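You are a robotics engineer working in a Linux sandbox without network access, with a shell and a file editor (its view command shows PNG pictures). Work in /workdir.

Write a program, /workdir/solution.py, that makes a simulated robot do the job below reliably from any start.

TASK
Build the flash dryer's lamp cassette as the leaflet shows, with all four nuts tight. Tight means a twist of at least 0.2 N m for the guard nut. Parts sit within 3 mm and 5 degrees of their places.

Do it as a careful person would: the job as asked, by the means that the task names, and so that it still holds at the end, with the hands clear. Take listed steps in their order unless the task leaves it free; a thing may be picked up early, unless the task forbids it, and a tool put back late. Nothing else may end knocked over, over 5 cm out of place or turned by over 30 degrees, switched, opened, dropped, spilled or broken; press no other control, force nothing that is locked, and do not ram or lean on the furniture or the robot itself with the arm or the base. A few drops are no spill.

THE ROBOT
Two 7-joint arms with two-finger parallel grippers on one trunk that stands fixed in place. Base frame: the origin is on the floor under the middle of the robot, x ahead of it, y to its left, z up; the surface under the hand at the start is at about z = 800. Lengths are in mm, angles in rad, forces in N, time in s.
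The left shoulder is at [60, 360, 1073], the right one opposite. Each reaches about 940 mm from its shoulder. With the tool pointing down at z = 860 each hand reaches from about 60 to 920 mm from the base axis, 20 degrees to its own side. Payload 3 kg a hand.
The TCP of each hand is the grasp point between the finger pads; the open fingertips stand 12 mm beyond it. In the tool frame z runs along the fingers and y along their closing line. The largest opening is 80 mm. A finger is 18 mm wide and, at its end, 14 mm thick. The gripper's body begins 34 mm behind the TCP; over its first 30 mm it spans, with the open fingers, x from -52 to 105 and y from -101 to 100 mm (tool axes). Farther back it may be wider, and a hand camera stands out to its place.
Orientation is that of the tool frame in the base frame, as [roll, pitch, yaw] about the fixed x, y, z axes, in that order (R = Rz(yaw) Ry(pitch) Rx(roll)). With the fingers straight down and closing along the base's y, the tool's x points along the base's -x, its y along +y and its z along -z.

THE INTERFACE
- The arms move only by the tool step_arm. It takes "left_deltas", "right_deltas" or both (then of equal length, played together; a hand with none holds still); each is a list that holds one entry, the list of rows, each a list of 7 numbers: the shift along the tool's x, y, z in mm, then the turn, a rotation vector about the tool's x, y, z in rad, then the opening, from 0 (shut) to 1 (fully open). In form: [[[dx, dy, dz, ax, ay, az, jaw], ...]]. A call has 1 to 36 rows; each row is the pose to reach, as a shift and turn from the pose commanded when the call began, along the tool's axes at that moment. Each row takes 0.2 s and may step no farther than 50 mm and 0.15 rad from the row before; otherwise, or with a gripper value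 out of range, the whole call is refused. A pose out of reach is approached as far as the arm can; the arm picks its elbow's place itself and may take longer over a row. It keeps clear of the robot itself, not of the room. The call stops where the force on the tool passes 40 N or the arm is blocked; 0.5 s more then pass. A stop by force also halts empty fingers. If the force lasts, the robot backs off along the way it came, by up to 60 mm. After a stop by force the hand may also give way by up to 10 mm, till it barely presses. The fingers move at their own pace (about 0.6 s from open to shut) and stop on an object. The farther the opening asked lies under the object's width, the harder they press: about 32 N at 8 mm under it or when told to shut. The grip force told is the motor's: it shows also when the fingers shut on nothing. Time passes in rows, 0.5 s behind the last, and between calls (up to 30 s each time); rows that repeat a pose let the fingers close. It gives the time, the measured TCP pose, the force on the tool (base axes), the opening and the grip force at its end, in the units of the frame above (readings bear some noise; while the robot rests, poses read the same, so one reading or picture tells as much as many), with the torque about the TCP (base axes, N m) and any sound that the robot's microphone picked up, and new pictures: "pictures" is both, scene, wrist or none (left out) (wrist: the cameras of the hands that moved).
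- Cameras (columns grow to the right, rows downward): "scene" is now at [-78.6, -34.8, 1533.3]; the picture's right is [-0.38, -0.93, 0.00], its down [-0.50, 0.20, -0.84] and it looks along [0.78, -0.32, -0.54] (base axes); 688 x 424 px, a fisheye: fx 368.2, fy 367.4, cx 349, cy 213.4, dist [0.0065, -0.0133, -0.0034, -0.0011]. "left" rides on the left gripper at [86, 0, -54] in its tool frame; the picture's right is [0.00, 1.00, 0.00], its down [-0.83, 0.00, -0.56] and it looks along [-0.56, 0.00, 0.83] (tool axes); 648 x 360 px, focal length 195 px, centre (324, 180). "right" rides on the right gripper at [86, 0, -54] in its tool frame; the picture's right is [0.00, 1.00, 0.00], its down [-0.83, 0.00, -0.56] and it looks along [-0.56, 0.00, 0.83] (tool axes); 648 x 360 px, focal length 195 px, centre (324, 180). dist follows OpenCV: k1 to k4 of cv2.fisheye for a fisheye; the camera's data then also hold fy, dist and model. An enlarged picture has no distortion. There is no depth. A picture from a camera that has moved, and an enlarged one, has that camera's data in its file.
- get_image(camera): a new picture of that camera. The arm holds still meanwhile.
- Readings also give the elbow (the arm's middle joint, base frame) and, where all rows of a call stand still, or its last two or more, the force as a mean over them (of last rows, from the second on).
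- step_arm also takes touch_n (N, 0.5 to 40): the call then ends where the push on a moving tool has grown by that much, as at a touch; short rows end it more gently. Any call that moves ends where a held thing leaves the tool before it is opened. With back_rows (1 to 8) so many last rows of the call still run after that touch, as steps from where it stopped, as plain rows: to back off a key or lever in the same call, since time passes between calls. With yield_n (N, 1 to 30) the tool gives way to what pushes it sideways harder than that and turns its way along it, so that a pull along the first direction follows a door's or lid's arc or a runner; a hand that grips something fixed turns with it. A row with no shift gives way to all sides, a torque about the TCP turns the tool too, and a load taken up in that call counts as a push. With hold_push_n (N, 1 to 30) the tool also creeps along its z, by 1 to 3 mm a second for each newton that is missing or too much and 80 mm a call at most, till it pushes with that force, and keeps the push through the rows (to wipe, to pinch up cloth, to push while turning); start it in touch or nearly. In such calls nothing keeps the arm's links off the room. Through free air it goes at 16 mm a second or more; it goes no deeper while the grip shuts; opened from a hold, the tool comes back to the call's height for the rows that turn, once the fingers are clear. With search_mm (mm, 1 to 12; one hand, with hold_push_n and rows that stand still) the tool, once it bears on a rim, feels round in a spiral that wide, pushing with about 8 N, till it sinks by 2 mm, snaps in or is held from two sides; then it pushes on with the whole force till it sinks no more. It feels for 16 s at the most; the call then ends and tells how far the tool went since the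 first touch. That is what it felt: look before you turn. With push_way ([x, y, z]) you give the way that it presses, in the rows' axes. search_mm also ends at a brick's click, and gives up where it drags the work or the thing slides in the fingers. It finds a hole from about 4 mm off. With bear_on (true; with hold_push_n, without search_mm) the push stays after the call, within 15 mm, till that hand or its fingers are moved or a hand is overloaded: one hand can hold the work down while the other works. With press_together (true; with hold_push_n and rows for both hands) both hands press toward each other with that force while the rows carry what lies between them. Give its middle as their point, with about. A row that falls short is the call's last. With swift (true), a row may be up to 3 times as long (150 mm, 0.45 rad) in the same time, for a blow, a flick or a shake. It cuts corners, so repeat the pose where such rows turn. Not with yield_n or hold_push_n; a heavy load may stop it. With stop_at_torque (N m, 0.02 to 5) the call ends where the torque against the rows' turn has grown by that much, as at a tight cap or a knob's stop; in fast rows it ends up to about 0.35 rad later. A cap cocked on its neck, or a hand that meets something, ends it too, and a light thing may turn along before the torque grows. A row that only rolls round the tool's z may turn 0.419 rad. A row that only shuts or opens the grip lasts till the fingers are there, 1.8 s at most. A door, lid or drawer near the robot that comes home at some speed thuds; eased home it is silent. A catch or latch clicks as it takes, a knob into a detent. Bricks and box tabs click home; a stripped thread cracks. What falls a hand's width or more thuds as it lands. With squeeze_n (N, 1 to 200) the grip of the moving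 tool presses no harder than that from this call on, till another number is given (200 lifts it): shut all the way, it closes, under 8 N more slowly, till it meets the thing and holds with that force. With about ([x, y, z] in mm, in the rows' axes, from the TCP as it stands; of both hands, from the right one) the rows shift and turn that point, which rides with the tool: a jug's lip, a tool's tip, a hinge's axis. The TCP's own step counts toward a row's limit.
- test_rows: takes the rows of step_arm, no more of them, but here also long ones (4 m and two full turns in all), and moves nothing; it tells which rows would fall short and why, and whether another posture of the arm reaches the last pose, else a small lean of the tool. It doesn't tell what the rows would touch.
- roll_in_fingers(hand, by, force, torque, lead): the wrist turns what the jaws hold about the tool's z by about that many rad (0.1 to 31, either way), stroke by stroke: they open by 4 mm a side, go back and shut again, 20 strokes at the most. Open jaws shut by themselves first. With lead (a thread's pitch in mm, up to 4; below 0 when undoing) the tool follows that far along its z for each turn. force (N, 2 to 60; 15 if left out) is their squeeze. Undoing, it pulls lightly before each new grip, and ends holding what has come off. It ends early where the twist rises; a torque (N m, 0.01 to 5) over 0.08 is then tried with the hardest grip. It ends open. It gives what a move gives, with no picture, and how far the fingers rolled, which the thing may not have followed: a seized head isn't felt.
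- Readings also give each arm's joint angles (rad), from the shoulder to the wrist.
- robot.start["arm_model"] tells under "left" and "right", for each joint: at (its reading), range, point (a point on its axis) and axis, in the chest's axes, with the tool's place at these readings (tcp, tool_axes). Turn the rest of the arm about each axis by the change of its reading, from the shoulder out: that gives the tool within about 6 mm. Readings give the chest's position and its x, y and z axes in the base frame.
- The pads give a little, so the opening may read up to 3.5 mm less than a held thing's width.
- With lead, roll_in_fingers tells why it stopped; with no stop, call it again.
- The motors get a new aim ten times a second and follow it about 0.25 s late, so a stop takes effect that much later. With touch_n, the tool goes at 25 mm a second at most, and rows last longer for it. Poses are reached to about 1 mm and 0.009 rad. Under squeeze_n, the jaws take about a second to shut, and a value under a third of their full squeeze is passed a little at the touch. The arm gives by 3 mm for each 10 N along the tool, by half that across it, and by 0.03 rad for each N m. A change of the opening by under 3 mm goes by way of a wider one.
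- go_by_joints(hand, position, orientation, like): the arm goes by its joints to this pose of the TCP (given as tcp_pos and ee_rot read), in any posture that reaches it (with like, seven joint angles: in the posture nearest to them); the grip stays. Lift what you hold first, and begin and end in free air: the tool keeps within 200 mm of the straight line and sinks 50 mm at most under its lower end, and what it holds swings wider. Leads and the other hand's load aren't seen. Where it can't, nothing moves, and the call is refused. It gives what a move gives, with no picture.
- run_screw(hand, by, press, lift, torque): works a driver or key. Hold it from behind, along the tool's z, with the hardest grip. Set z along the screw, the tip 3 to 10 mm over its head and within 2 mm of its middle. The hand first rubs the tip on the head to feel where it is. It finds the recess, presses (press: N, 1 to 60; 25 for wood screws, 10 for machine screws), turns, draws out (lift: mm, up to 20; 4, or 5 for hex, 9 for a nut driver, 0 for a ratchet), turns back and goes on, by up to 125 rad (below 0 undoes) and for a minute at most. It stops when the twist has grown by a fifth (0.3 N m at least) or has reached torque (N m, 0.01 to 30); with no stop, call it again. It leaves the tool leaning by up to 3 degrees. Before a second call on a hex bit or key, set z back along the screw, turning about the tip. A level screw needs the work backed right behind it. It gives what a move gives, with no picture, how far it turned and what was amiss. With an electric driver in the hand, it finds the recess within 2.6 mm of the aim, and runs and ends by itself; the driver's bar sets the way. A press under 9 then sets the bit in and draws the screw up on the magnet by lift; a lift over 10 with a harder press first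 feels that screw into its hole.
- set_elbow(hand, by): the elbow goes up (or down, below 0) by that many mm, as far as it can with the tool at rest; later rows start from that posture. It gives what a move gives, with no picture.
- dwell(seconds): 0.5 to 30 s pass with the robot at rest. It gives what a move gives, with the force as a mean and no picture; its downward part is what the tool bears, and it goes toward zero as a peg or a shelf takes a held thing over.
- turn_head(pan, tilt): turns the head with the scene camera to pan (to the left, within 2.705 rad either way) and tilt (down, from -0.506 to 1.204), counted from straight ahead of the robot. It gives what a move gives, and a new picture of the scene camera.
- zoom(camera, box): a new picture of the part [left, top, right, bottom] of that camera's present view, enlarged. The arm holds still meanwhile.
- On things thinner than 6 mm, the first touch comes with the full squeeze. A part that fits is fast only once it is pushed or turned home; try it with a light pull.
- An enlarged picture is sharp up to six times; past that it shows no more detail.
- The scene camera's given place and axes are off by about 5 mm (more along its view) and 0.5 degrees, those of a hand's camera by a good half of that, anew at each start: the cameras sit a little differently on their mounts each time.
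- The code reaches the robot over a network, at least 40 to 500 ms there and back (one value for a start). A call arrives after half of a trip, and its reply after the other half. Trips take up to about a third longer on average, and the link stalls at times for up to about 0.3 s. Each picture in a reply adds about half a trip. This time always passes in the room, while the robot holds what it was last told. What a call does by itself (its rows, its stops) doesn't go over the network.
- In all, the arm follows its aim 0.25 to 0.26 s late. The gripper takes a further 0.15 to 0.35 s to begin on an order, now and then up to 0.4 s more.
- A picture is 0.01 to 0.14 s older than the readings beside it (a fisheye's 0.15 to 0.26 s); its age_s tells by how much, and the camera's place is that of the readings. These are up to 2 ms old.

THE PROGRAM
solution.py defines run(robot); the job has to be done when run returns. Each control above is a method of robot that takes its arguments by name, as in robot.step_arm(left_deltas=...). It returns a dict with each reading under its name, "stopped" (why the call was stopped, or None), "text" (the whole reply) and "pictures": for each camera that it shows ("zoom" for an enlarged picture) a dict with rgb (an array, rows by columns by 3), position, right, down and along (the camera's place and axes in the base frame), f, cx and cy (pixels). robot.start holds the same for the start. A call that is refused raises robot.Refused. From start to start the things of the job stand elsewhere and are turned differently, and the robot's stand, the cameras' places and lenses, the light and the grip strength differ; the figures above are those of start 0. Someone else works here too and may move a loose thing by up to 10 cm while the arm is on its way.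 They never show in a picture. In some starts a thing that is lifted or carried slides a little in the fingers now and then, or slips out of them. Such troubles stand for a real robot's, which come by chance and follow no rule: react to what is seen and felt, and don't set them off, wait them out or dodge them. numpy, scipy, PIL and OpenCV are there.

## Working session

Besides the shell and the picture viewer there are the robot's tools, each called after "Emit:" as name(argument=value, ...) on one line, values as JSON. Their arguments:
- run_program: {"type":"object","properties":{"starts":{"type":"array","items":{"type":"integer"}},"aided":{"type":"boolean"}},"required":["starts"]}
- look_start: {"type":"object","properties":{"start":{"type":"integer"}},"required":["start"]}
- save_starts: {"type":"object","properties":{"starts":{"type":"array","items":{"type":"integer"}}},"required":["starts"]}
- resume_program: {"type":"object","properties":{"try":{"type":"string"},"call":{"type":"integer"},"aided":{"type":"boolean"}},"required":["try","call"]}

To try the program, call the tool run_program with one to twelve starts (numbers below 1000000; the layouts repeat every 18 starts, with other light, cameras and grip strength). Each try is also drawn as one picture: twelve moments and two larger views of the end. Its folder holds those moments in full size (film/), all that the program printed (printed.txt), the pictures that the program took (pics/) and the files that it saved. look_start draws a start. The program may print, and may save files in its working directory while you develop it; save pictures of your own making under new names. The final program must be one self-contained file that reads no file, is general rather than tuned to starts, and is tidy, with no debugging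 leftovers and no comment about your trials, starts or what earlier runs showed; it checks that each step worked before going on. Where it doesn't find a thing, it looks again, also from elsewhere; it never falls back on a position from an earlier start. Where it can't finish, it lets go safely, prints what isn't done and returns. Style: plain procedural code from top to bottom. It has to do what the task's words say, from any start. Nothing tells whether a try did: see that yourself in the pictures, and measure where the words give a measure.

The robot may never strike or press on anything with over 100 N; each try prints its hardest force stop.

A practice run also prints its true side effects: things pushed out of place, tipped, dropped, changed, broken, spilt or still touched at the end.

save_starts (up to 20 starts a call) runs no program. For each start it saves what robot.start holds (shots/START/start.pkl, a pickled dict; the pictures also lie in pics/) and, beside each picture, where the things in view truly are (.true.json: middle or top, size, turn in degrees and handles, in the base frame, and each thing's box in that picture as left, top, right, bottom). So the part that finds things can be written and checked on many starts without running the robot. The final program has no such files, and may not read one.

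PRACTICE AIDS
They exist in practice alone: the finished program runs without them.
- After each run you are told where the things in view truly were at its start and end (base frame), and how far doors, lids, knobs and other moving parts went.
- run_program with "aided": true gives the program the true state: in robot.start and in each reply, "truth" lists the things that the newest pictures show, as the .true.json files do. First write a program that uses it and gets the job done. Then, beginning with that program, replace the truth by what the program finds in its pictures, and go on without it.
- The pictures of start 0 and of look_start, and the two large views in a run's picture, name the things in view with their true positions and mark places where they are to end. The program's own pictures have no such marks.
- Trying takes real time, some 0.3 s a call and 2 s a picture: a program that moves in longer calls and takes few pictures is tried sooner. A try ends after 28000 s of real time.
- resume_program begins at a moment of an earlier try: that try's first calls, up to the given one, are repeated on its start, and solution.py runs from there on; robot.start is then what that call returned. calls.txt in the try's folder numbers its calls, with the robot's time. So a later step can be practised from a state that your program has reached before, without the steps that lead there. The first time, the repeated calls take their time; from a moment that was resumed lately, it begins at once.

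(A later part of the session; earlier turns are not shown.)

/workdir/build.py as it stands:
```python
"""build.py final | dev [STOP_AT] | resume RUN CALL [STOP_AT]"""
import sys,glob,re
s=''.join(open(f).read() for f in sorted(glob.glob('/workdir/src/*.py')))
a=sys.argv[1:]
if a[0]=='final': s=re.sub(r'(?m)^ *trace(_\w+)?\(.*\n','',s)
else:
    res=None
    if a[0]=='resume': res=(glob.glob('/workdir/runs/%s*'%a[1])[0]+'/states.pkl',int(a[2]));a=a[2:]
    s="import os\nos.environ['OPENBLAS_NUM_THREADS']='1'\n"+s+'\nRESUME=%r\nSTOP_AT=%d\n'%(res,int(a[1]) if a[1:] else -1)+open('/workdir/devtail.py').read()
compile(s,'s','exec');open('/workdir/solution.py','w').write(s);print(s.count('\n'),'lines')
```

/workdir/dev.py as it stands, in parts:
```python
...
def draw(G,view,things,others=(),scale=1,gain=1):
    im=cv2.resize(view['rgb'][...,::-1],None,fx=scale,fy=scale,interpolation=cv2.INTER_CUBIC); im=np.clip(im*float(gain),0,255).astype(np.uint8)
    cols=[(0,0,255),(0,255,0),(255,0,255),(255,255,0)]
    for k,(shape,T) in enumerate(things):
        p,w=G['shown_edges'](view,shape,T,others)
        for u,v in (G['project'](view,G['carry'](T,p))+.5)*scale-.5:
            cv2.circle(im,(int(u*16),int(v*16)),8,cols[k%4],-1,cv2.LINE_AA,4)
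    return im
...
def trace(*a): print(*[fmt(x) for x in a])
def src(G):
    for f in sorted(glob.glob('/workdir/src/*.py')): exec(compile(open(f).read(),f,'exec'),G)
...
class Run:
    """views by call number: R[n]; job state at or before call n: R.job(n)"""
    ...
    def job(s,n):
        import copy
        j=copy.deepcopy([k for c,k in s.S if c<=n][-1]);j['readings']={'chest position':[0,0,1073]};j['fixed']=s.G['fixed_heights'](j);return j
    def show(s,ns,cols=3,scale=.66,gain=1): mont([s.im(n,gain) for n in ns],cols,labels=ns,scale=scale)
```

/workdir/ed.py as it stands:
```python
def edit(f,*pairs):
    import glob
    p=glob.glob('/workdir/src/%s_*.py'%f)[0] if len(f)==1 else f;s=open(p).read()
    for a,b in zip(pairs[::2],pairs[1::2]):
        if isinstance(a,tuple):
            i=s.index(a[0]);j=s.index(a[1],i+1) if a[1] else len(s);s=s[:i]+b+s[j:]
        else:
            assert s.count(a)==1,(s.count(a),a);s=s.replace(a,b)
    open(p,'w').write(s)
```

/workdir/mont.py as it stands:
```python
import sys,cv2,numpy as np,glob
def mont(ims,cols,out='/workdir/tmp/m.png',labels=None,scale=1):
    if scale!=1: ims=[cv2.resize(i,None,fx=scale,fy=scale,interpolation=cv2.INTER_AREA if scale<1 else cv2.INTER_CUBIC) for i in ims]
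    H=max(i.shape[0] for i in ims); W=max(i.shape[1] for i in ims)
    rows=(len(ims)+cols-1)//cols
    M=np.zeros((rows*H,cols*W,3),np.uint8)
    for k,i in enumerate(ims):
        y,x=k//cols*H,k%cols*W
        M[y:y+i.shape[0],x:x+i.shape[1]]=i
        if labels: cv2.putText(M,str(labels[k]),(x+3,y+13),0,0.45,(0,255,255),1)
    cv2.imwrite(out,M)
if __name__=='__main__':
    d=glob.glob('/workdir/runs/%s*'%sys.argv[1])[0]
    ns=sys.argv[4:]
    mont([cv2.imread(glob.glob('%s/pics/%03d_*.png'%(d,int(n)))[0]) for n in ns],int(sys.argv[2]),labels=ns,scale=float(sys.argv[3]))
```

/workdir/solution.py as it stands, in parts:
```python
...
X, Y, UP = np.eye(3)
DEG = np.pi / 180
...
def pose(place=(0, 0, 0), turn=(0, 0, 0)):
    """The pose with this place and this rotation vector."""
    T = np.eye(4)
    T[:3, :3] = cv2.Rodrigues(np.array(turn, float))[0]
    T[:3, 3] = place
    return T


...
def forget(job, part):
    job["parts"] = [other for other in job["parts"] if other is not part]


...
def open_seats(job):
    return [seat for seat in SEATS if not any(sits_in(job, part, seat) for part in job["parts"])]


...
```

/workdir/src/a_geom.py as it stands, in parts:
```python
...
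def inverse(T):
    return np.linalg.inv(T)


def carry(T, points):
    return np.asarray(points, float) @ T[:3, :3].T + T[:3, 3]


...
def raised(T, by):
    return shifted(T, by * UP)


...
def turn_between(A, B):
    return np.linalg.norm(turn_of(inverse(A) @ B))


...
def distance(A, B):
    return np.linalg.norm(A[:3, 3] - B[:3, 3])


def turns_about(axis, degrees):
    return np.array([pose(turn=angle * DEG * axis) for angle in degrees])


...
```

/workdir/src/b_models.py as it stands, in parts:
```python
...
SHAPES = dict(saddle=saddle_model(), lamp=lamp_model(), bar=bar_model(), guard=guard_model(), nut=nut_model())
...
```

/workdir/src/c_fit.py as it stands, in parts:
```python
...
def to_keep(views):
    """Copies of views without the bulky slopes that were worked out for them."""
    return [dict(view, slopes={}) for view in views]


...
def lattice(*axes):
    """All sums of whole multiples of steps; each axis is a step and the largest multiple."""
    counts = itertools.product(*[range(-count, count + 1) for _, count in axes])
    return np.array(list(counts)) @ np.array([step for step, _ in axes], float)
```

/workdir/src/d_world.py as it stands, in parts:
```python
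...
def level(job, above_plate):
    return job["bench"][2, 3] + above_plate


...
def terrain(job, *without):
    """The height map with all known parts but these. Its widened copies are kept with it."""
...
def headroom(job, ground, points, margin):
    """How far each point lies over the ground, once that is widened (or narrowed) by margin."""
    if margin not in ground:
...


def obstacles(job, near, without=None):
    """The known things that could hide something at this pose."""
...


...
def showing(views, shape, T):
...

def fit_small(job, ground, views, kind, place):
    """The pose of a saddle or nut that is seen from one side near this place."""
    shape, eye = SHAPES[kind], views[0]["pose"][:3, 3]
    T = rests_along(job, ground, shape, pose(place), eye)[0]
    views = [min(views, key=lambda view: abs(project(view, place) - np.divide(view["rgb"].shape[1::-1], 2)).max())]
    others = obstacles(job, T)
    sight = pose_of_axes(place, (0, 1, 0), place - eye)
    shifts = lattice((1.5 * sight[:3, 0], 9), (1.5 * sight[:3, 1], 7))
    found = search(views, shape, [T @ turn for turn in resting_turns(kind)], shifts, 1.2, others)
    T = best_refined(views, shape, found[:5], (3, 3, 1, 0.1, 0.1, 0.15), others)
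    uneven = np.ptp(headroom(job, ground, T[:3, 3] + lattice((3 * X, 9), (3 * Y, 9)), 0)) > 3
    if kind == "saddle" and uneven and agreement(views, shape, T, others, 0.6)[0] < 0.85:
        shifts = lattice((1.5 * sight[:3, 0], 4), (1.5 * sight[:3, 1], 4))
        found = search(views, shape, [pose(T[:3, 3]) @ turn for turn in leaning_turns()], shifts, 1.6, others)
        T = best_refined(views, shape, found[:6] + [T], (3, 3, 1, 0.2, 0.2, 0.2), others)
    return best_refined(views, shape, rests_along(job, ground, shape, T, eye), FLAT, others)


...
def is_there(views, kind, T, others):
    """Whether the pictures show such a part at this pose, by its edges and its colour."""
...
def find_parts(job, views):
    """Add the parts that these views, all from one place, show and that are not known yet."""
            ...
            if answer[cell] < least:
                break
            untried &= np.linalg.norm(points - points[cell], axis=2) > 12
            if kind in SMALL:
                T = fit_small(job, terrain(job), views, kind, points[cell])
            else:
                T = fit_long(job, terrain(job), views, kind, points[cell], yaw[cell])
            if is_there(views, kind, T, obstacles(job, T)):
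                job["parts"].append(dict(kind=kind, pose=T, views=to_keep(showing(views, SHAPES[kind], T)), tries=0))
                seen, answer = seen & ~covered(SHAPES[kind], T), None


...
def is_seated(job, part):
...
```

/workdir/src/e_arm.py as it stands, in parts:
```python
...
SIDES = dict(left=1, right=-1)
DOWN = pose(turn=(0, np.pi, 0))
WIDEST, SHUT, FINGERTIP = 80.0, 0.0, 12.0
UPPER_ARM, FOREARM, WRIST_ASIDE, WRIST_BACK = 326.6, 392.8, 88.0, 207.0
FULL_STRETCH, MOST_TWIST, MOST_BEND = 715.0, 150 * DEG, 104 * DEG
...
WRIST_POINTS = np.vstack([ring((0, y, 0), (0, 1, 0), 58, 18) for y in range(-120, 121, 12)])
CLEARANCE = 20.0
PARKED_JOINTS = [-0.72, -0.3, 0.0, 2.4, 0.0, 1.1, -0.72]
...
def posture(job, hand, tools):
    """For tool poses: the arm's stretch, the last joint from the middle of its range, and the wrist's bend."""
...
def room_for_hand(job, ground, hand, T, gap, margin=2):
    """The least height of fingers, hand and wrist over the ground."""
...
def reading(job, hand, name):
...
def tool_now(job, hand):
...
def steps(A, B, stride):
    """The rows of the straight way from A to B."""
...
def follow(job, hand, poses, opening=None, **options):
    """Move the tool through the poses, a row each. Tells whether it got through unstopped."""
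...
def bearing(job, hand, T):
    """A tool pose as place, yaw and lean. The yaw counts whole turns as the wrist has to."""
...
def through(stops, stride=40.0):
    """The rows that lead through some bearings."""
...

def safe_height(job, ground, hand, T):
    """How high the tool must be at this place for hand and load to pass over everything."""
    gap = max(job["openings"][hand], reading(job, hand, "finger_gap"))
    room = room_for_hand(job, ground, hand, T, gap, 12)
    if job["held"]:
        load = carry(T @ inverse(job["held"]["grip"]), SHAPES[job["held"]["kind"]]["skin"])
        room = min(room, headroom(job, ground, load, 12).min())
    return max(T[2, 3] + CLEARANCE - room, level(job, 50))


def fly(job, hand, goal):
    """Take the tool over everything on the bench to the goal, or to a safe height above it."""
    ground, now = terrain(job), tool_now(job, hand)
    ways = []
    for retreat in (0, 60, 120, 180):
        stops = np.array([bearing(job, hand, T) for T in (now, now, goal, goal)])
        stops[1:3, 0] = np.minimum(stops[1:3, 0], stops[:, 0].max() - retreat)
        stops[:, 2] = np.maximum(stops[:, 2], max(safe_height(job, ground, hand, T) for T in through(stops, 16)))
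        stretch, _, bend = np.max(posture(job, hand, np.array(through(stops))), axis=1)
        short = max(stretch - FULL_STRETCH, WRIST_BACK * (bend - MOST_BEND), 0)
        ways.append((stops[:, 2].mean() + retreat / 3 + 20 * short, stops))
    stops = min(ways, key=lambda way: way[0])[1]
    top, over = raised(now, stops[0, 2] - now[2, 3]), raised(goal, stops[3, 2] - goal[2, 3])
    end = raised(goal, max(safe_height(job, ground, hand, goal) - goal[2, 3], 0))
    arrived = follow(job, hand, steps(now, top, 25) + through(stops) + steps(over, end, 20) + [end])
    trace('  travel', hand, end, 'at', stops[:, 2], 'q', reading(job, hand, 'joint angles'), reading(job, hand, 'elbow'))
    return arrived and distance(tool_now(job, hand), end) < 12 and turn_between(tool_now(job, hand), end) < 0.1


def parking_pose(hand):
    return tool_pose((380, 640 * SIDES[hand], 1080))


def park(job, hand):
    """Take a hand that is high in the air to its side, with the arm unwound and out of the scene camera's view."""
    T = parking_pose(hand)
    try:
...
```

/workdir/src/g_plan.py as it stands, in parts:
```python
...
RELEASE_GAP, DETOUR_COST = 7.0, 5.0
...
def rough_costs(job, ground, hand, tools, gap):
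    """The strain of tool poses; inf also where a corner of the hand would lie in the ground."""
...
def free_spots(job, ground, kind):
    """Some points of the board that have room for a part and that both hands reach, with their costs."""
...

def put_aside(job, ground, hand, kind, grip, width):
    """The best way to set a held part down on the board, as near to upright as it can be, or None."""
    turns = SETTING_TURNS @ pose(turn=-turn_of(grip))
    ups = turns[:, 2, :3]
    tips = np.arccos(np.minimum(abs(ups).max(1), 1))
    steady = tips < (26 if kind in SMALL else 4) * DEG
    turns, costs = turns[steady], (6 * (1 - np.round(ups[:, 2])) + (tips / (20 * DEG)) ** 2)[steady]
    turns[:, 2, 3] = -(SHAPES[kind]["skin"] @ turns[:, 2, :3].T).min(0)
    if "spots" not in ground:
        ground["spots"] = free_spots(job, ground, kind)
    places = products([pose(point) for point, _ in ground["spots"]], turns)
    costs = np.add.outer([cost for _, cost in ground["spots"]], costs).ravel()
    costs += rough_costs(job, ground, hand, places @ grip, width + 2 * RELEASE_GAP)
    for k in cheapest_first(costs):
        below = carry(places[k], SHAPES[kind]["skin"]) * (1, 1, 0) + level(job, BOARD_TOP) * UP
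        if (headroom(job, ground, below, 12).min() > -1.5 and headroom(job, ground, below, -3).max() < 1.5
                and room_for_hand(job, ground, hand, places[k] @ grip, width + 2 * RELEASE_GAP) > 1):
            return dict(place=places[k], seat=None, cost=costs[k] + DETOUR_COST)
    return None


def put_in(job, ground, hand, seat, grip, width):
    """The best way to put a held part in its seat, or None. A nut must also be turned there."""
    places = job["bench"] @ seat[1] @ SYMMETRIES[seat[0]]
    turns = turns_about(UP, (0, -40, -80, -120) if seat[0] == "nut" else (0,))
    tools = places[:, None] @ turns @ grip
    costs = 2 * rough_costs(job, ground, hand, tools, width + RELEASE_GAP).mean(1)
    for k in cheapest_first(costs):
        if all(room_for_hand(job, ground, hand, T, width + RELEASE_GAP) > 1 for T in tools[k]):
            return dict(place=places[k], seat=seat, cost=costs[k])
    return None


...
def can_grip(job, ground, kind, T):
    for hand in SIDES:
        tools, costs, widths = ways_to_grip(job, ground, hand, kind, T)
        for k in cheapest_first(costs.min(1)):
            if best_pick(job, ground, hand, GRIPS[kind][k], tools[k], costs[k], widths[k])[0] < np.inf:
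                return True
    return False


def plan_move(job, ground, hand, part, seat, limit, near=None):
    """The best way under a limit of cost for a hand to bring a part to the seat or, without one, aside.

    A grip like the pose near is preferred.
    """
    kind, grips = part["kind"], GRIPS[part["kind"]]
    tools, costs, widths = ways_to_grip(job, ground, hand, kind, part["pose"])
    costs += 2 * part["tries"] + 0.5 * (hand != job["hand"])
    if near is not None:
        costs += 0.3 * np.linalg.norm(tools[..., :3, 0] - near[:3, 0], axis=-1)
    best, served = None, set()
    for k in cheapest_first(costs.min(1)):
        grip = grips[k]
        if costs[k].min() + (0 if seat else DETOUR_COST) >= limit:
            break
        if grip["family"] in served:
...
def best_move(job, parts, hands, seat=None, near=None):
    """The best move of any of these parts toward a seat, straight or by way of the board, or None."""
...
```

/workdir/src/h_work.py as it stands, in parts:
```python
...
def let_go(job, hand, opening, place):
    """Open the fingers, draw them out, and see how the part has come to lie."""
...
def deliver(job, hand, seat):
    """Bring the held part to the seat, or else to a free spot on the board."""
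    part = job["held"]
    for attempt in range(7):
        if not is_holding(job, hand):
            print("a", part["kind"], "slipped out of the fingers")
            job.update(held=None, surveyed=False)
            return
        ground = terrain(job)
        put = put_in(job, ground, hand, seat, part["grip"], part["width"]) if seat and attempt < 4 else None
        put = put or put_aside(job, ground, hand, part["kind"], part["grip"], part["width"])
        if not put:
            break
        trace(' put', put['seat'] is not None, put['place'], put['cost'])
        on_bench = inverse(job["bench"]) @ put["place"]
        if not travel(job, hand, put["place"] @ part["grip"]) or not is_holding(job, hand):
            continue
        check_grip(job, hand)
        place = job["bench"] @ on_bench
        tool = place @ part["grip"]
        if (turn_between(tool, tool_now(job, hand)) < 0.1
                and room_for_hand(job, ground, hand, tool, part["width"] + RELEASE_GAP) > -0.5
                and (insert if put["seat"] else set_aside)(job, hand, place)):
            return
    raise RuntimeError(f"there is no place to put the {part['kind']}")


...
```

View /workdir/runs/021_start23/film.png

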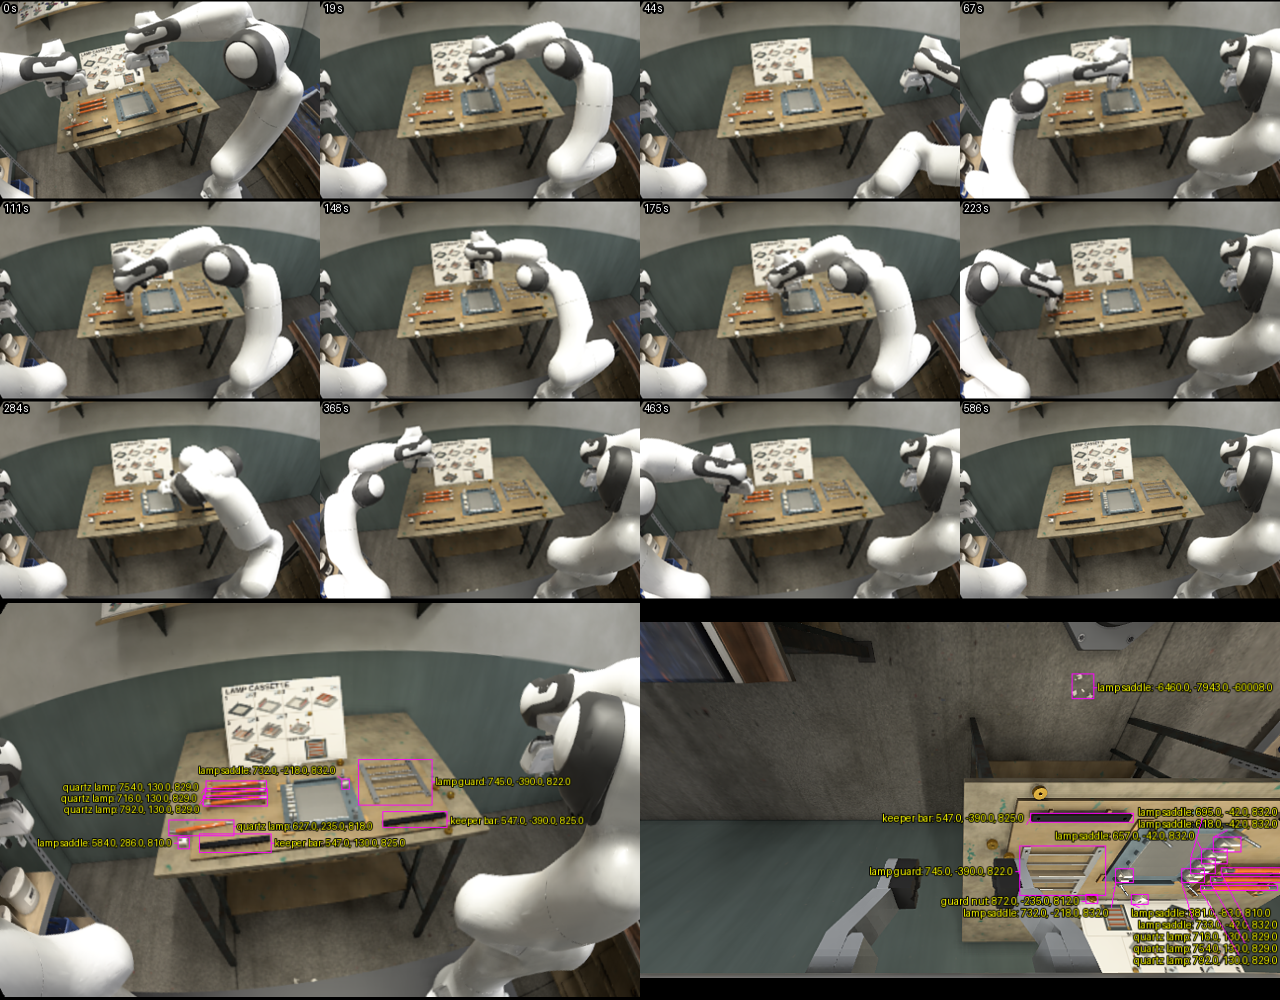

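```bash
cd /workdir && for r in 015_start0 016_start0 017_start0 017_start4; do echo == $r; grep -B4 -A1 "left the tool" runs/$r/log.txt | cut -c1-150 | grep -v "there?"; grep -A45 "left the tool" runs/$r/log.txt | grep PLAN | cut -c1-150; done; cat runs/017_start4/printed.txt runs/017_start0/printed.txt
```

```text
== 015_start0
140 277   at part (0.19 0.23 -0.25) (0.70 0.40 0.70)
142 279   holding 20.10 31.70 (0.40 -0.70 0.50)
142 279  put True <731.5 -117.4 831.6 y-89.9 t0.0> 0.69
142 279   travel left <616.2 148.7 840.0 y29.5 t164.9> -> <730.0 -117.4 869.6 y0.1 t165.0> at (882 882 882 882) (616 616 730 730)
143 282     ! step_arm stopped in row 12 (left hand): the held thing left the tool; the commanded pose is now the measured one
143 282 STATE 15 open; real 249 cpu 27
151 290 PLAN left saddle <660.3 -12.5 830.0 y-15.4 t89.2> <661.4 -15.7 836.1 y111.5 t150.8> 38.00 False 10.90
== 016_start0
83 169   at part (-0.58 -0.94 0.08) (0.00 -0.30 0.00)
85 172   holding 19.70 32.20 (0.40 0.50 0.20)
85 172  put True <656.2 58.8 831.7 y90.1 t0.0> 0.02
85 172   travel left <684.1 380.6 828.9 y80.2 t179.9> -> <657.2 58.8 869.7 y-179.9 t180.0> at (870 870 870 870) (684 684 657 657)
86 175     ! step_arm stopped in row 11 (left hand): the held thing left the tool; the commanded pose is now the measured one
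86 175 STATE 17 open; real 235 cpu 18
94 180 PLAN left saddle <519.3 -23.9 823.8 y60.0 t0.3> <517.7 -23.0 830.6 y149.9 t164.8> 34.00 True 1.36
== 017_start0
476 1032   at part (0.87 0.00 -0.15) (0.70 -0.10 0.80)
478 1035   holding 25.70 31.50 (-0.20 0.30 -0.20)
478 1035  put True <587.8 -118.6 869.6 y130.2 t0.0> 0.00
478 1035   travel right <573.8 -470.0 823.2 y-149.9 t179.8> -> <587.3 -118.1 903.2 y-49.8 t180.0> at (903 903 903 903) (574 574 587 587)
479 1039     ! step_arm stopped in row 14 (right hand): the held thing left the tool; the commanded pose is now the measured one
479 1039 STATE 3 open; real 2382 cpu 143
--
516 1104   at part (-0.20 -0.80 0.05) (0.30 0.40 -0.20)
518 1107   holding 26.00 32.10 (-0.30 0.50 0.80)
518 1107  put True <762.7 -118.2 869.7 y120.2 t0.0> 0.00
518 1107   travel right <576.5 -397.9 836.8 y-142.1 t179.8> -> <763.1 -118.9 903.3 y-59.8 t180.0> at (903 903 903 903) (576 576 763 763)
519 1109     ! step_arm stopped in row 7 (right hand): the held thing left the tool; the commanded pose is now the measured one
519 1109 STATE 2 open; real 2474 cpu 146
488 1045 PLAN right nut <646.5 -453.6 808.1 y0.4 t3.0> <646.1 -453.6 814.6 y-139.6 t177.0> 40.00 True 0.52
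510 1090 PLAN right nut <575.9 -396.0 820.2 y-0.1 t3.3> <575.6 -396.0 826.7 y-140.0 t176.7> 40.00 True 0.02
528 1115 PLAN right nut <576.8 -399.8 820.2 y-0.1 t3.3> <576.4 -399.8 826.7 y-140.0 t176.7> 40.00 True 0.52
550 1159 PLAN right nut <865.0 -132.6 810.4 y68.1 t20.7> <863.9 -132.5 820.5 y-2.9 t165.7> 40.00 True 4.79
== 017_start4
376 871   at part (-1.84 0.10 0.79) (0.30 0.80 0.20)
378 874   holding 8.50 25.70 (-0.30 -0.10 -0.50)
378 874  put False <609.7 49.0 818.4 y105.0 t0.0> 5.69
378 874   travel right <892.5 -274.4 826.3 y-89.6 t165.2> -> <632.8 -36.9 870.0 y-75.0 t180.0> at (910 910 910 910) (892 892 633 633)
379 877     ! step_arm stopped in row 7 (right hand): the held thing left the tool; the commanded pose is now the measured one
379 877 STATE 8 open; real 1874 cpu 132
388 884 PLAN right lamp <895.0 -186.5 806.4 y90.7 t0.0> <893.2 -275.5 817.5 y-89.3 t165.0> 20.00 False 19.36
a lamp slipped out of the fingers
stopped: dev: no progress
a nut slipped out of the fingers
a nut slipped out of the fingers
stopped: dev: no progress
```

```bash
cd /workdir && grep "PLAN\|STATE\|TIGHTEN\|FREE" runs/021_start22/log.txt | cut -c1-140 | grep -v STATE; tail -3 runs/021_start22/log.txt | cut -c1-200; tail -3 runs/021_start30/log.txt | cut -c1-200
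```

```text
38 87 PLAN right saddle <626.9 101.9 824.0 y40.1 t1.2> <626.8 101.7 831.0 y-49.9 t178.8> 34.00 True 0.52
59 141 PLAN right saddle <536.3 -179.4 823.8 y179.6 t0.6> <536.2 -179.4 830.8 y-90.4 t179.4> 34.00 True 0.02
80 176 PLAN right saddle <669.3 33.0 824.1 y25.2 t1.4> <669.2 32.8 831.1 y-64.8 t178.6> 34.00 True 0.02
99 208 PLAN right saddle <704.8 77.0 823.8 y57.0 t0.4> <704.8 76.9 830.8 y-33.0 t179.6> 34.00 True 0.03
120 246 PLAN right saddle <601.3 -36.6 824.4 y2.2 t2.9> <601.2 -36.2 831.4 y-87.9 t177.1> 34.00 True 0.01
141 282 PLAN right saddle <502.3 189.5 817.9 y124.2 t30.0> <499.7 190.1 824.4 y-141.3 t157.4> 34.00 True 0.88
162 320 PLAN left saddle <870.5 169.9 811.8 y150.1 t0.4> <869.3 169.9 818.7 y174.1 t170.2> 46.38 False 9.65
179 356 PLAN right saddle <606.0 -5.6 823.8 y83.6 t0.0> <606.6 -5.6 830.7 y-174.4 t175.0> 38.19 True 1.86
202 398 PLAN left saddle <904.0 90.2 812.1 y121.7 t1.3> <900.0 89.5 817.7 y7.0 t144.1> 42.38 False 12.02
222 439 PLAN right saddle <605.0 -3.8 823.8 y15.4 t0.0> <605.0 -3.8 830.8 y-74.6 t180.0> 34.00 True 0.50
254 494 PLAN right lamp <754.0 78.9 828.4 y90.0 t0.0> <753.3 78.6 832.4 y-89.2 t168.8> 23.00 True 2.03
273 530 PLAN left lamp <791.7 78.9 828.4 y90.0 t0.0> <791.7 79.6 832.4 y90.0 t170.0> 27.00 True 2.01
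294 568 PLAN left lamp <652.6 235.3 805.9 y3.1 t0.0> <652.6 235.3 812.9 y-176.9 t180.0> 20.00 True 3.32
319 622 FREE lamp <866.9 -98.1 806.0 y90.4 t0.0> (right <867.2 -217.6 815.7 y-179.6 t170.0> <866.8 -152.6 815.7 y-179.6 t170.0>)
333 672 FREE lamp <866.7 -39.1 806.0 y90.2 t0.0> (right <866.2 -158.7 816.6 y0.2 t160.0> <866.0 -93.7 816.6 y0.2 t160.0>)
350 727 FREE lamp <867.0 21.1 806.0 y90.0 t0.0> (right <868.0 -100.9 819.5 y-2.5 t155.0> <868.0 -35.9 819.5 y-2.5 t155.0>)
369 786 FREE lamp <868.6 79.5 806.0 y89.9 t0.0> (right <868.5 -43.1 820.2 y-3.8 t150.0> <868.6 -8.1 820.2 y-3.8 t150.0>)
387 842 FREE lamp <869.7 108.5 806.0 y89.6 t0.0> (left <864.0 -9.1 820.2 y3.3 t150.0> <864.2 15.9 820.2 y3.3 t150.0>)
397 864 PLAN left lamp <870.3 127.1 806.0 y89.8 t0.0> <869.5 222.0 815.4 y89.1 t171.0> 17.00 False 20.37
413 896 PLAN left lamp <659.4 67.3 818.0 y-75.0 t0.0> <659.4 67.3 825.0 y105.0 t180.0> 27.00 True 2.16
441 933 PLAN right bar <547.3 78.8 824.7 y89.9 t0.0> <547.3 78.8 833.2 y-90.1 t180.0> 32.00 True 0.52
460 968 PLAN right bar <547.3 -439.1 824.7 y90.0 t0.0> <547.3 -409.1 833.2 y-90.0 t180.0> 32.00 True 1.01
488 1004 PLAN right guard <743.8 -439.0 821.7 y-0.0 t0.0> <743.8 -439.0 827.7 y-90.0 t180.0> 26.00 True 0.50
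516 1043 PLAN right nut <499.3 -471.0 808.1 y0.1 t2.4> <499.0 -470.9 814.6 y-179.9 t177.6> 40.00 True 0.51
539 1086 PLAN right nut <583.0 -436.8 820.3 y-0.2 t3.3> <582.6 -436.8 826.7 y-140.1 t176.7> 40.00 True 0.02
561 1120 PLAN right nut <554.0 -586.1 808.1 y0.1 t2.5> <553.8 -585.9 814.6 y-90.0 t177.5> 40.00 True 0.02
583 1155 PLAN right nut <703.3 -584.9 812.9 y6.8 t87.3> <704.3 -593.2 818.4 y96.8 t132.7> 40.00 True 7.96
605 1195 TIGHTEN right <586.7 -92.3 882.5 y40.0 t180.0> 5.06
668 1325 TIGHTEN right <761.0 -269.0 882.5 y20.0 t180.0> 5.06
727 1436 TIGHTEN right <585.5 -267.8 882.5 y20.0 t180.0> 5.06
781 1542 TIGHTEN right <762.5 -92.2 882.5 y30.0 t180.0> 5.06
842 1656    there? nut <761.4 -267.1 870.0 y109.8 t0.0> 0.92 177 0.99
842 1656    there? nut <585.3 -92.6 870.2 y79.8 t0.0> 0.92 164 0.99
842 1656 STATE 0 open; real 1498 cpu 100 mem 467
829 1425    there? nut <811.8 -117.6 870.2 y150.0 t0.0> 0.92 159 0.99
829 1425    there? nut <636.6 57.9 870.1 y140.0 t0.0> 0.90 170 1.00
829 1425 STATE 0 open; real 1478 cpu 91 mem 381
```

```bash
cd /workdir && grep "PLAN\|FREE\|replan\| put " runs/021_start20/log.txt | cut -c1-150 | tail -12; cat > t30.py <<'E'
from dev import *
src(globals())
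import sys
R=Run(globals(),sys.argv[1]); job=R.job(int(sys.argv[2]))
g=terrain(job)[0]
im=cv2.applyColorMap(np.clip((g-790)*3,0,255).astype('uint8'),cv2.COLORMAP_TURBO)[::-1,::-1][200:780].copy()
cv2.imwrite('tmp/m.png',im)
for p in job['parts']:
    if not is_seated(job,p): trace(p['kind'],p['pose'],p['tries'])
E
python3 t30.py 021_start20 206
```

```text
129 261  put True <782.1 -168.0 831.7 y90.2 t0.0> 0.99
140 274 PLAN left saddle <616.4 328.0 811.8 y68.1 t0.5> <616.4 327.9 818.8 y80.1 t179.5> 42.19 False 7.51
146 291  replan (<617.8 332.3 818.7 y68.4 t180.0> <-4.0 0.0 7.0 y180.0 t180.0> 38.00 False 6.82)
151 300  put False <655.0 94.7 823.7 y-75.0 t0.0> 5.75
158 310 PLAN right saddle <656.0 95.5 823.7 y-75.4 t0.0> <656.0 95.5 830.7 y-165.4 t180.0> 34.00 True 0.52
164 326  replan (<655.9 95.8 830.7 y-164.8 t180.0> <0.0 0.0 7.0 y90.0 t180.0> 34.00 True 0.02)
168 332  put True <744.0 -166.8 831.7 y90.2 t0.0> 0.01
181 348 PLAN left saddle <854.6 49.5 824.0 y4.7 t1.2> <852.0 53.7 837.1 y118.3 t159.4> 35.38 True 9.27
187 364  replan (<855.0 49.8 834.5 y119.7 t155.0> <4.0 0.0 10.0 y90.0 t155.0> 34.38 True 8.91)
191 371  put True <706.6 -168.5 831.7 y90.2 t0.0> 1.63
206 396 PLAN left lamp <766.3 179.4 828.4 y90.0 t0.0> <766.3 179.4 835.4 y90.0 t180.0> 27.00 False 10.92
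210 408  replan (<766.0 179.8 835.4 y90.0 t180.0> <-0.0 0.0 7.0 y180.0 t180.0> 27.00 False 10.92)
guard <858.6 -414.4 821.7 y175.6 t0.0> 0
bar <597.5 179.0 824.7 y90.1 t0.0> 0
bar <597.8 -339.2 824.7 y90.0 t0.0> 0
lamp <879.9 179.5 828.4 y90.0 t0.0> 0
lamp <766.3 179.4 828.4 y90.0 t0.0> 0
lamp <842.2 179.5 828.4 y90.1 t0.0> 0
lamp <809.9 303.5 817.9 y2.5 t0.0> 0
nut <585.8 -128.3 820.1 y-0.1 t2.3> 0
nut <543.7 -237.6 812.8 y-89.5 t91.0> 0
nut <634.4 -434.4 820.1 y-0.0 t2.5> 0
nut <601.6 -498.1 808.1 y0.1 t2.6> 0
saddle <875.7 9.0 823.9 y129.5 t0.9> 0
```

View /workdir/tmp/m.png

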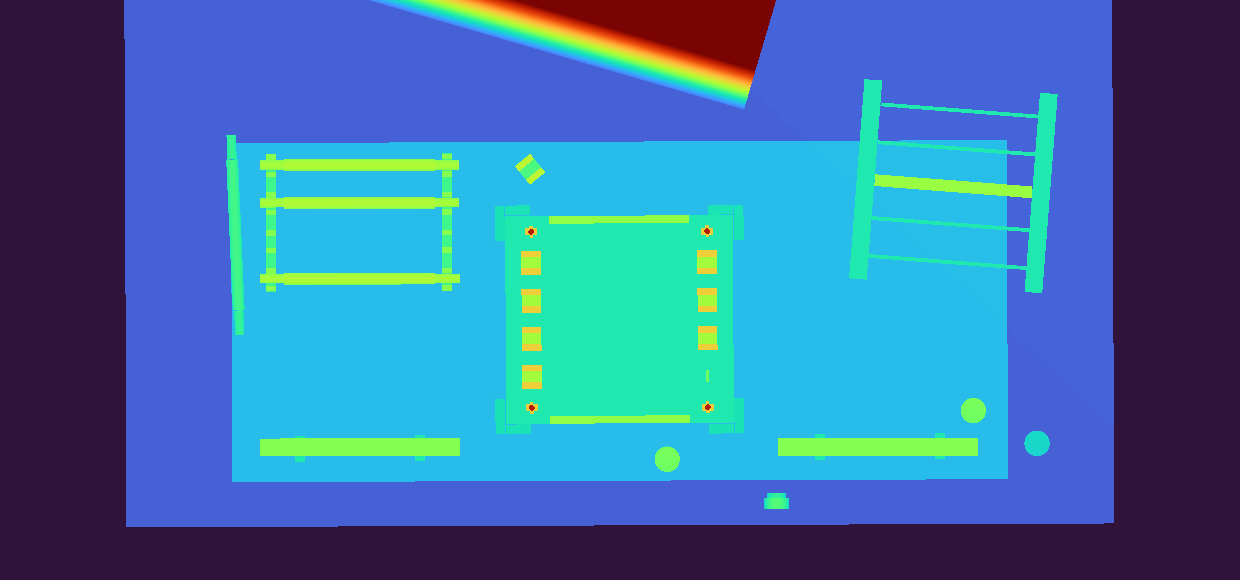

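```bash
cd /workdir && awk '$1>=206' runs/021_start20/log.txt | cut -c1-200 | head -30; cat runs/021_start20/printed.txt; cat > t31.py <<'E'
from dev import *
src(globals())
import sys
R=Run(globals(),'021_start20'); job=R.job(206)
lamp=[p for p in job['parts'] if p['kind']=='lamp'][1]
g=terrain(job,lamp)
trace(free_spots(job,g,'lamp'))
plan=best_move(job,[lamp],SIDES)
trace(put_aside(job,g,'left','lamp',plan['grip']['pose'],13))
E
python3 t31.py
```

```text
206 396   refit saddle <876.3 8.4 823.7 y129.7 t0.0> -> <876.1 8.2 825.5 y129.4 t3.0> 77.30
206 396   rests <876.1 8.5 823.7 y129.2 t0.0> True False 79.50
206 396    there? saddle <876.1 8.5 823.7 y129.2 t0.0> 0.97 99 0.69
206 396 PLAN left lamp <766.3 179.4 828.4 y90.0 t0.0> <766.3 179.4 835.4 y90.0 t180.0> 27.00 False 10.92
207 405   travel left <766.3 179.4 935.4 y90.0 t180.0> at (902 902 935 935) q (0.05 0.72 0.27 1.39 -0.21 1.06 -1.21) (326 323 1260)
208 405   refit lamp <766.3 179.4 828.4 y90.0 t0.0> -> <765.8 179.8 827.4 y90.0 t1.0> 53.53
208 405   rests <765.9 179.7 828.4 y90.0 t0.0> True False 42.34
208 405    there? lamp <765.9 179.7 828.4 y90.0 t0.0> 0.85 166 0.94
209 408   travel left <765.9 179.7 870.4 y90.0 t180.0> at (936 936 870 870) q (0.05 0.80 0.26 1.42 -0.22 0.95 -1.21) (340 323 1236)
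210 408   refit lamp <765.9 179.7 828.4 y90.0 t0.0> -> <765.9 179.7 827.6 y90.1 t0.8> 90.97
210 408   rests <766.0 179.8 828.4 y90.0 t0.0> True False 79.66
210 408    there? lamp <766.0 179.8 828.4 y90.0 t0.0> 0.82 162 0.86
210 408  replan (<766.0 179.8 835.4 y90.0 t180.0> <-0.0 0.0 7.0 y180.0 t180.0> 27.00 False 10.92)
212 412   at part (0.15 1.14 -0.72) (0.10 -0.80 -0.10)
213 414   holding 12.00 13 20.10 (-3.00 0.90 1.70)
215 417     ! step_arm touch 4 
217 423   travel left <380.0 640.0 1080.0 y180.0 t180.0> at (870 870 1080 1080) q (-0.53 -0.39 -0.17 2.45 -0.07 1.08 -0.66) (16.40 351 1395)
stopped: there is no place to put the lamp
not done: 1 saddle(s) not in place
not done: 4 lamp(s) not in place
not done: 2 bar(s) not in place
not done: 1 guard(s) not in place
not done: 4 nut(s) not in place
0 of 4 nuts are tight
(((645.35 174.48 811.72) 3.76) ((695.35 164.48 811.72) 5.02) ((675.35 59.48 811.72) 5.41) ((575.35 -0.52 811.72) 5.96) ((725.35 64.48 811.72) 6.08) ((720.35 114.48 811.72) 7.97))
{'place': array([[ -0.  ,   1.  ,   0.  , 645.35],
       [ -1.  ,  -0.  ,   0.  , 174.48],
       [  0.  ,   0.  ,   1.  , 817.92],
       [  0.  ,   0.  ,   0.  ,   1.  ]]), 'seat': None, 'cost': np.float64(8.758858170693458)}
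```

```bash
cd /workdir && python3 build.py dev; diff runs/021_start20/solution.py solution.py; cat >> t31.py <<'E'
lamp['pose']=pose((766.0,179.8,828.4),90*DEG*UP)
g=terrain(job,lamp)
plan=best_move(job,[lamp],['left'],open_seats(job)[0])
print(plan['cost'])
grip=plan['grip']['pose']@pose((1.14,0,.72))
trace(put_aside(job,g,'left','lamp',grip,13))
grip=plan['grip']['pose']@pose((-1.14,0,.72))
trace(put_aside(job,g,'left','lamp',grip,13))
forget(job,lamp);g=terrain(job)
trace(put_aside(job,g,'left','lamp',grip,13))
E
python3 t31.py | tail -20; sed -n 208,217p runs/021_start20/calls.txt
```

```text
2003 lines
(((645.35 174.48 811.72) 3.76) ((695.35 164.48 811.72) 5.02) ((675.35 59.48 811.72) 5.41) ((575.35 -0.52 811.72) 5.96) ((725.35 64.48 811.72) 6.08) ((720.35 114.48 811.72) 7.97))
{'place': array([[ -0.  ,   1.  ,   0.  , 645.35],
       [ -1.  ,  -0.  ,   0.  , 174.48],
       [  0.  ,   0.  ,   1.  , 817.92],
       [  0.  ,   0.  ,   0.  ,   1.  ]]), 'seat': None, 'cost': np.float64(8.758858170693458)}
10.921431404487395
None
None
None
208 405.1 s zoom
209 407.7 s step_arm
210 407.9 s zoom
211 410.6 s step_arm
212 412.1 s step_arm
213 413.9 s step_arm
214 415.2 s step_arm
215 416.8 s step_arm
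216 418.1 s step_arm
217 423.3 s step_arm
```

```bash
cd /workdir && cat > e1.py <<'E'
from ed import edit
edit('e',
'CLEARANCE = 20.0','CLEARANCE, LOAD_CLEARANCE = 20.0, 14.0',
'WIDEST, SHUT, FINGERTIP = 80.0, 0.0, 12.0','WIDEST, SHUT = 80.0, 0.0',
('def safe_height','def parking_pose'),'''def safe_height(job, ground, hand, T):
    """How high the tool must be at this place for hand and load to pass over everything."""
    gap = max(job["openings"][hand], reading(job, hand, "finger_gap"))
    room = room_for_hand(job, ground, hand, T, gap, 12)
    if not job["held"]:
        return max(T[2, 3] + CLEARANCE - room, level(job, 50))
    load = carry(T @ inverse(job["held"]["grip"]), SHAPES[job["held"]["kind"]]["skin"])
    return T[2, 3] + LOAD_CLEARANCE - min(room, headroom(job, ground, load, 12).min())


def fly(job, hand, goal):
    """Take the tool over everything on the bench to the goal, or to a safe height above it.

    The parts are brittle, so a load goes slowly and no higher than it has to.
    """
    ground, now = terrain(job), tool_now(job, hand)
    stride, climb = (16, 10) if job["held"] else (36, 0)
    ways = []
    for retreat in (0, 60, 120, 180):
        stops = np.array([bearing(job, hand, T) for T in (now, now, goal, goal)])
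        stops[1:3, 0] = np.minimum(stops[1:3, 0], stops[:, 0].max() - retreat)
        route = np.array([now, *through(stops, stride)])
        apart = abs(np.arange(len(route)) - np.arange(len(route))[:, None])
        floor = ([safe_height(job, ground, hand, T) for T in route] - climb * apart).max(1)
        route[:, 2, 3] = np.maximum(route[:, 2, 3], floor)
        stretch, _, bend = np.max(posture(job, hand, route), axis=1)
        short = max(stretch - FULL_STRETCH, WRIST_BACK * (bend - MOST_BEND), 0)
        ways.append((route[:, 2, 3].mean() + retreat / 3 + 20 * short, list(route)))
    route = min(ways, key=lambda way: way[0])[1]
    end = raised(goal, max(safe_height(job, ground, hand, goal) - goal[2, 3], 0))
    arrived = follow(job, hand, steps(now, route[0], 20) + route[1:] + steps(route[-1], end, 20) + [end])
    trace('  travel', hand, end, 'at', [int(T[2, 3]) for T in route[::len(route) // 6 + 1]], 'q', reading(job, hand, 'joint angles'), reading(job, hand, 'elbow'))
    return arrived and distance(tool_now(job, hand), end) < 12 and turn_between(tool_now(job, hand), end) < 0.1


''')
edit('g',
'''def put_aside(job, ground, hand, kind, grip, width):
    """The best way to set a held part down on the board, as near to upright as it can be, or None."""''',
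'''def put_aside(job, ground, hand, kind, grip, width, slack=0):
    """The best way to set a held part down on the board, as near to upright as it can be, or None.

    The hand may lack slack mm of room.
    """''',
'''    costs += rough_costs(job, ground, hand, places @ grip, width + 2 * RELEASE_GAP)''',
'''    tools = raised(places @ grip, slack)
    costs += rough_costs(job, ground, hand, tools, width + 2 * RELEASE_GAP)''',
'room_for_hand(job, ground, hand, places[k] @ grip, width + 2 * RELEASE_GAP)','room_for_hand(job, ground, hand, tools[k], width + 2 * RELEASE_GAP)',
'def put_in(job, ground, hand, seat, grip, width):','def put_in(job, ground, hand, seat, grip, width, slack=0):',
'''    turns = turns_about(UP, (0, -40, -80, -120) if seat[0] == "nut" else (0,))
    tools = places[:, None] @ turns @ grip
    costs = 2 * rough''','''    angles, weight = ((0, -40, -80, -120), 5) if seat[0] == "nut" else ((0,), 2)
    tools = raised(places[:, None] @ turns_about(UP, angles) @ grip, slack)
    costs = weight * rough''',
'''    costs += 2 * part["tries"] + 0.5 * (hand != job["hand"])''',
'''    costs += 2 * part["tries"] + 0.5 * (hand != job["hand"]) + (0 if seat else 3 * part["detours"])''')
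edit('d',
'''job["parts"].append(dict(kind=kind, pose=T, views=to_keep(showing(views, SHAPES[kind], T)), tries=0))''',
'''shown = to_keep(showing(views, SHAPES[kind], T))
                job["parts"].append(dict(kind=kind, pose=T, views=shown, tries=0, detours=0))''',
'''        shifts = lattice((1.5 * sight[:3, 0], 4), (1.5 * sight[:3, 1], 4))''',
'''        shifts = lattice((1.5 * sight[:3, 0], 6), (1.5 * sight[:3, 1], 7))''')
edit('h',
'''        return False
    let_go(job, hand, part["width"] + 2''','''        return False
    part["detours"] += 1
    let_go(job, hand, part["width"] + 2''',
('''        ground = terrain(job)
        put = put_in''','''        trace(' put\''''),
'''        ground, hold = terrain(job), (part["grip"], part["width"], 1 + attempt)
        put = put_in(job, ground, hand, seat, *hold) if seat and attempt < 4 else None
        put = put or put_aside(job, ground, hand, part["kind"], *hold)
        if not put:
            continue
''',
'''part["width"] + RELEASE_GAP) > -0.5
''','''part["width"] + RELEASE_GAP) > -0.5 - attempt
''')
edit('dev.py',"j['readings']={","[p.setdefault('detours',0) for p in j['parts']];j['readings']={")
E
python3 e1.py; cat t24.py; cat > t32.py <<'E'
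from dev import *
src(globals())
import time
R=Run(globals(),'021_start23'); job=R.job(143)
p=[p for p in job['parts'] if p['kind']=='saddle' and p['pose'][0,3]<520][0]
forget(job,p)
t=time.time()
T=fit_small(job,terrain(job),[R[147]],'saddle',p['pose'][:3,3]); is_there([R[147]],'saddle',T,obstacles(job,T));print(time.time()-t)
find_parts(job,[R[n] for n in range(150,157)]);print(time.time()-t)
mont([draw(globals(),R[147],[(SHAPES['saddle'],T)])],1,scale=1)
E
python3 t32.py
```

```text
from dev import *
import resource,time,sys
src(globals());G=globals();tr=trace
if '-v' not in sys.argv:
    def trace(*a):pass
cv2.setNumThreads(1)
def truth(s):
    th={}
    for f in glob.glob('/workdir/shots/%d/pics/*.true.json'%(s%18)):
        for t in json.load(open(f))['things']: th[tuple(t['centre'])]=t
    return list(th.values())
NAMES={'quartz lamp':'lamp','keeper bar':'bar'}
for run in [a for a in sys.argv[1:] if a[0]!='-']:
    R=Run(G,run);job=R.job(R.S[0][0]);t0=time.time();job['parts']=[]
    ns=[n for n in sorted(R.V) if n>R.S[0][0] and R.V[n]['camera']=='scene'][:7]
    find_parts(job,[R[n] for n in ns])
    old=R.S[1][1]['parts'];odd=[]
    for p in old:
        d=min([(distance(p['pose'],q['pose']),k) for k,q in enumerate(job['parts']) if q['kind']==p['kind']] or [(999,0)])
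        if d[0]>3: odd.append((p['kind'],p['pose'],job['parts'][d[1]]['pose']))
    tr(run,len(job['parts']),len(old),odd,time.time()-t0,resource.getrusage(0).ru_maxrss/1e3)
   there? saddle <500.3 -2.4 817.8 y122.6 t27.7> 0.87 127 0.38
1.1900506019592285
   there? saddle <502.9 -1.7 818.7 y123.3 t35.6> 0.83 96 0.76
2.372235059738159
```

View /workdir/tmp/m.png

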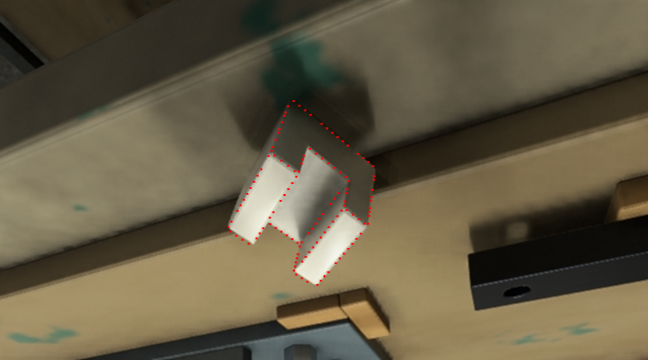

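```bash
cd /workdir && python3 build.py dev && free -m && df -h /workdir | tail -1 && du -sh runs
```

```text
2015 lines
               total        used        free      shared  buff/cache   available
Mem:            3984         334        3536          13         344        3650
Swap:              0           0           0
/dev/vda        252G  3.2G   78G   4% /
1.8G	runs
```

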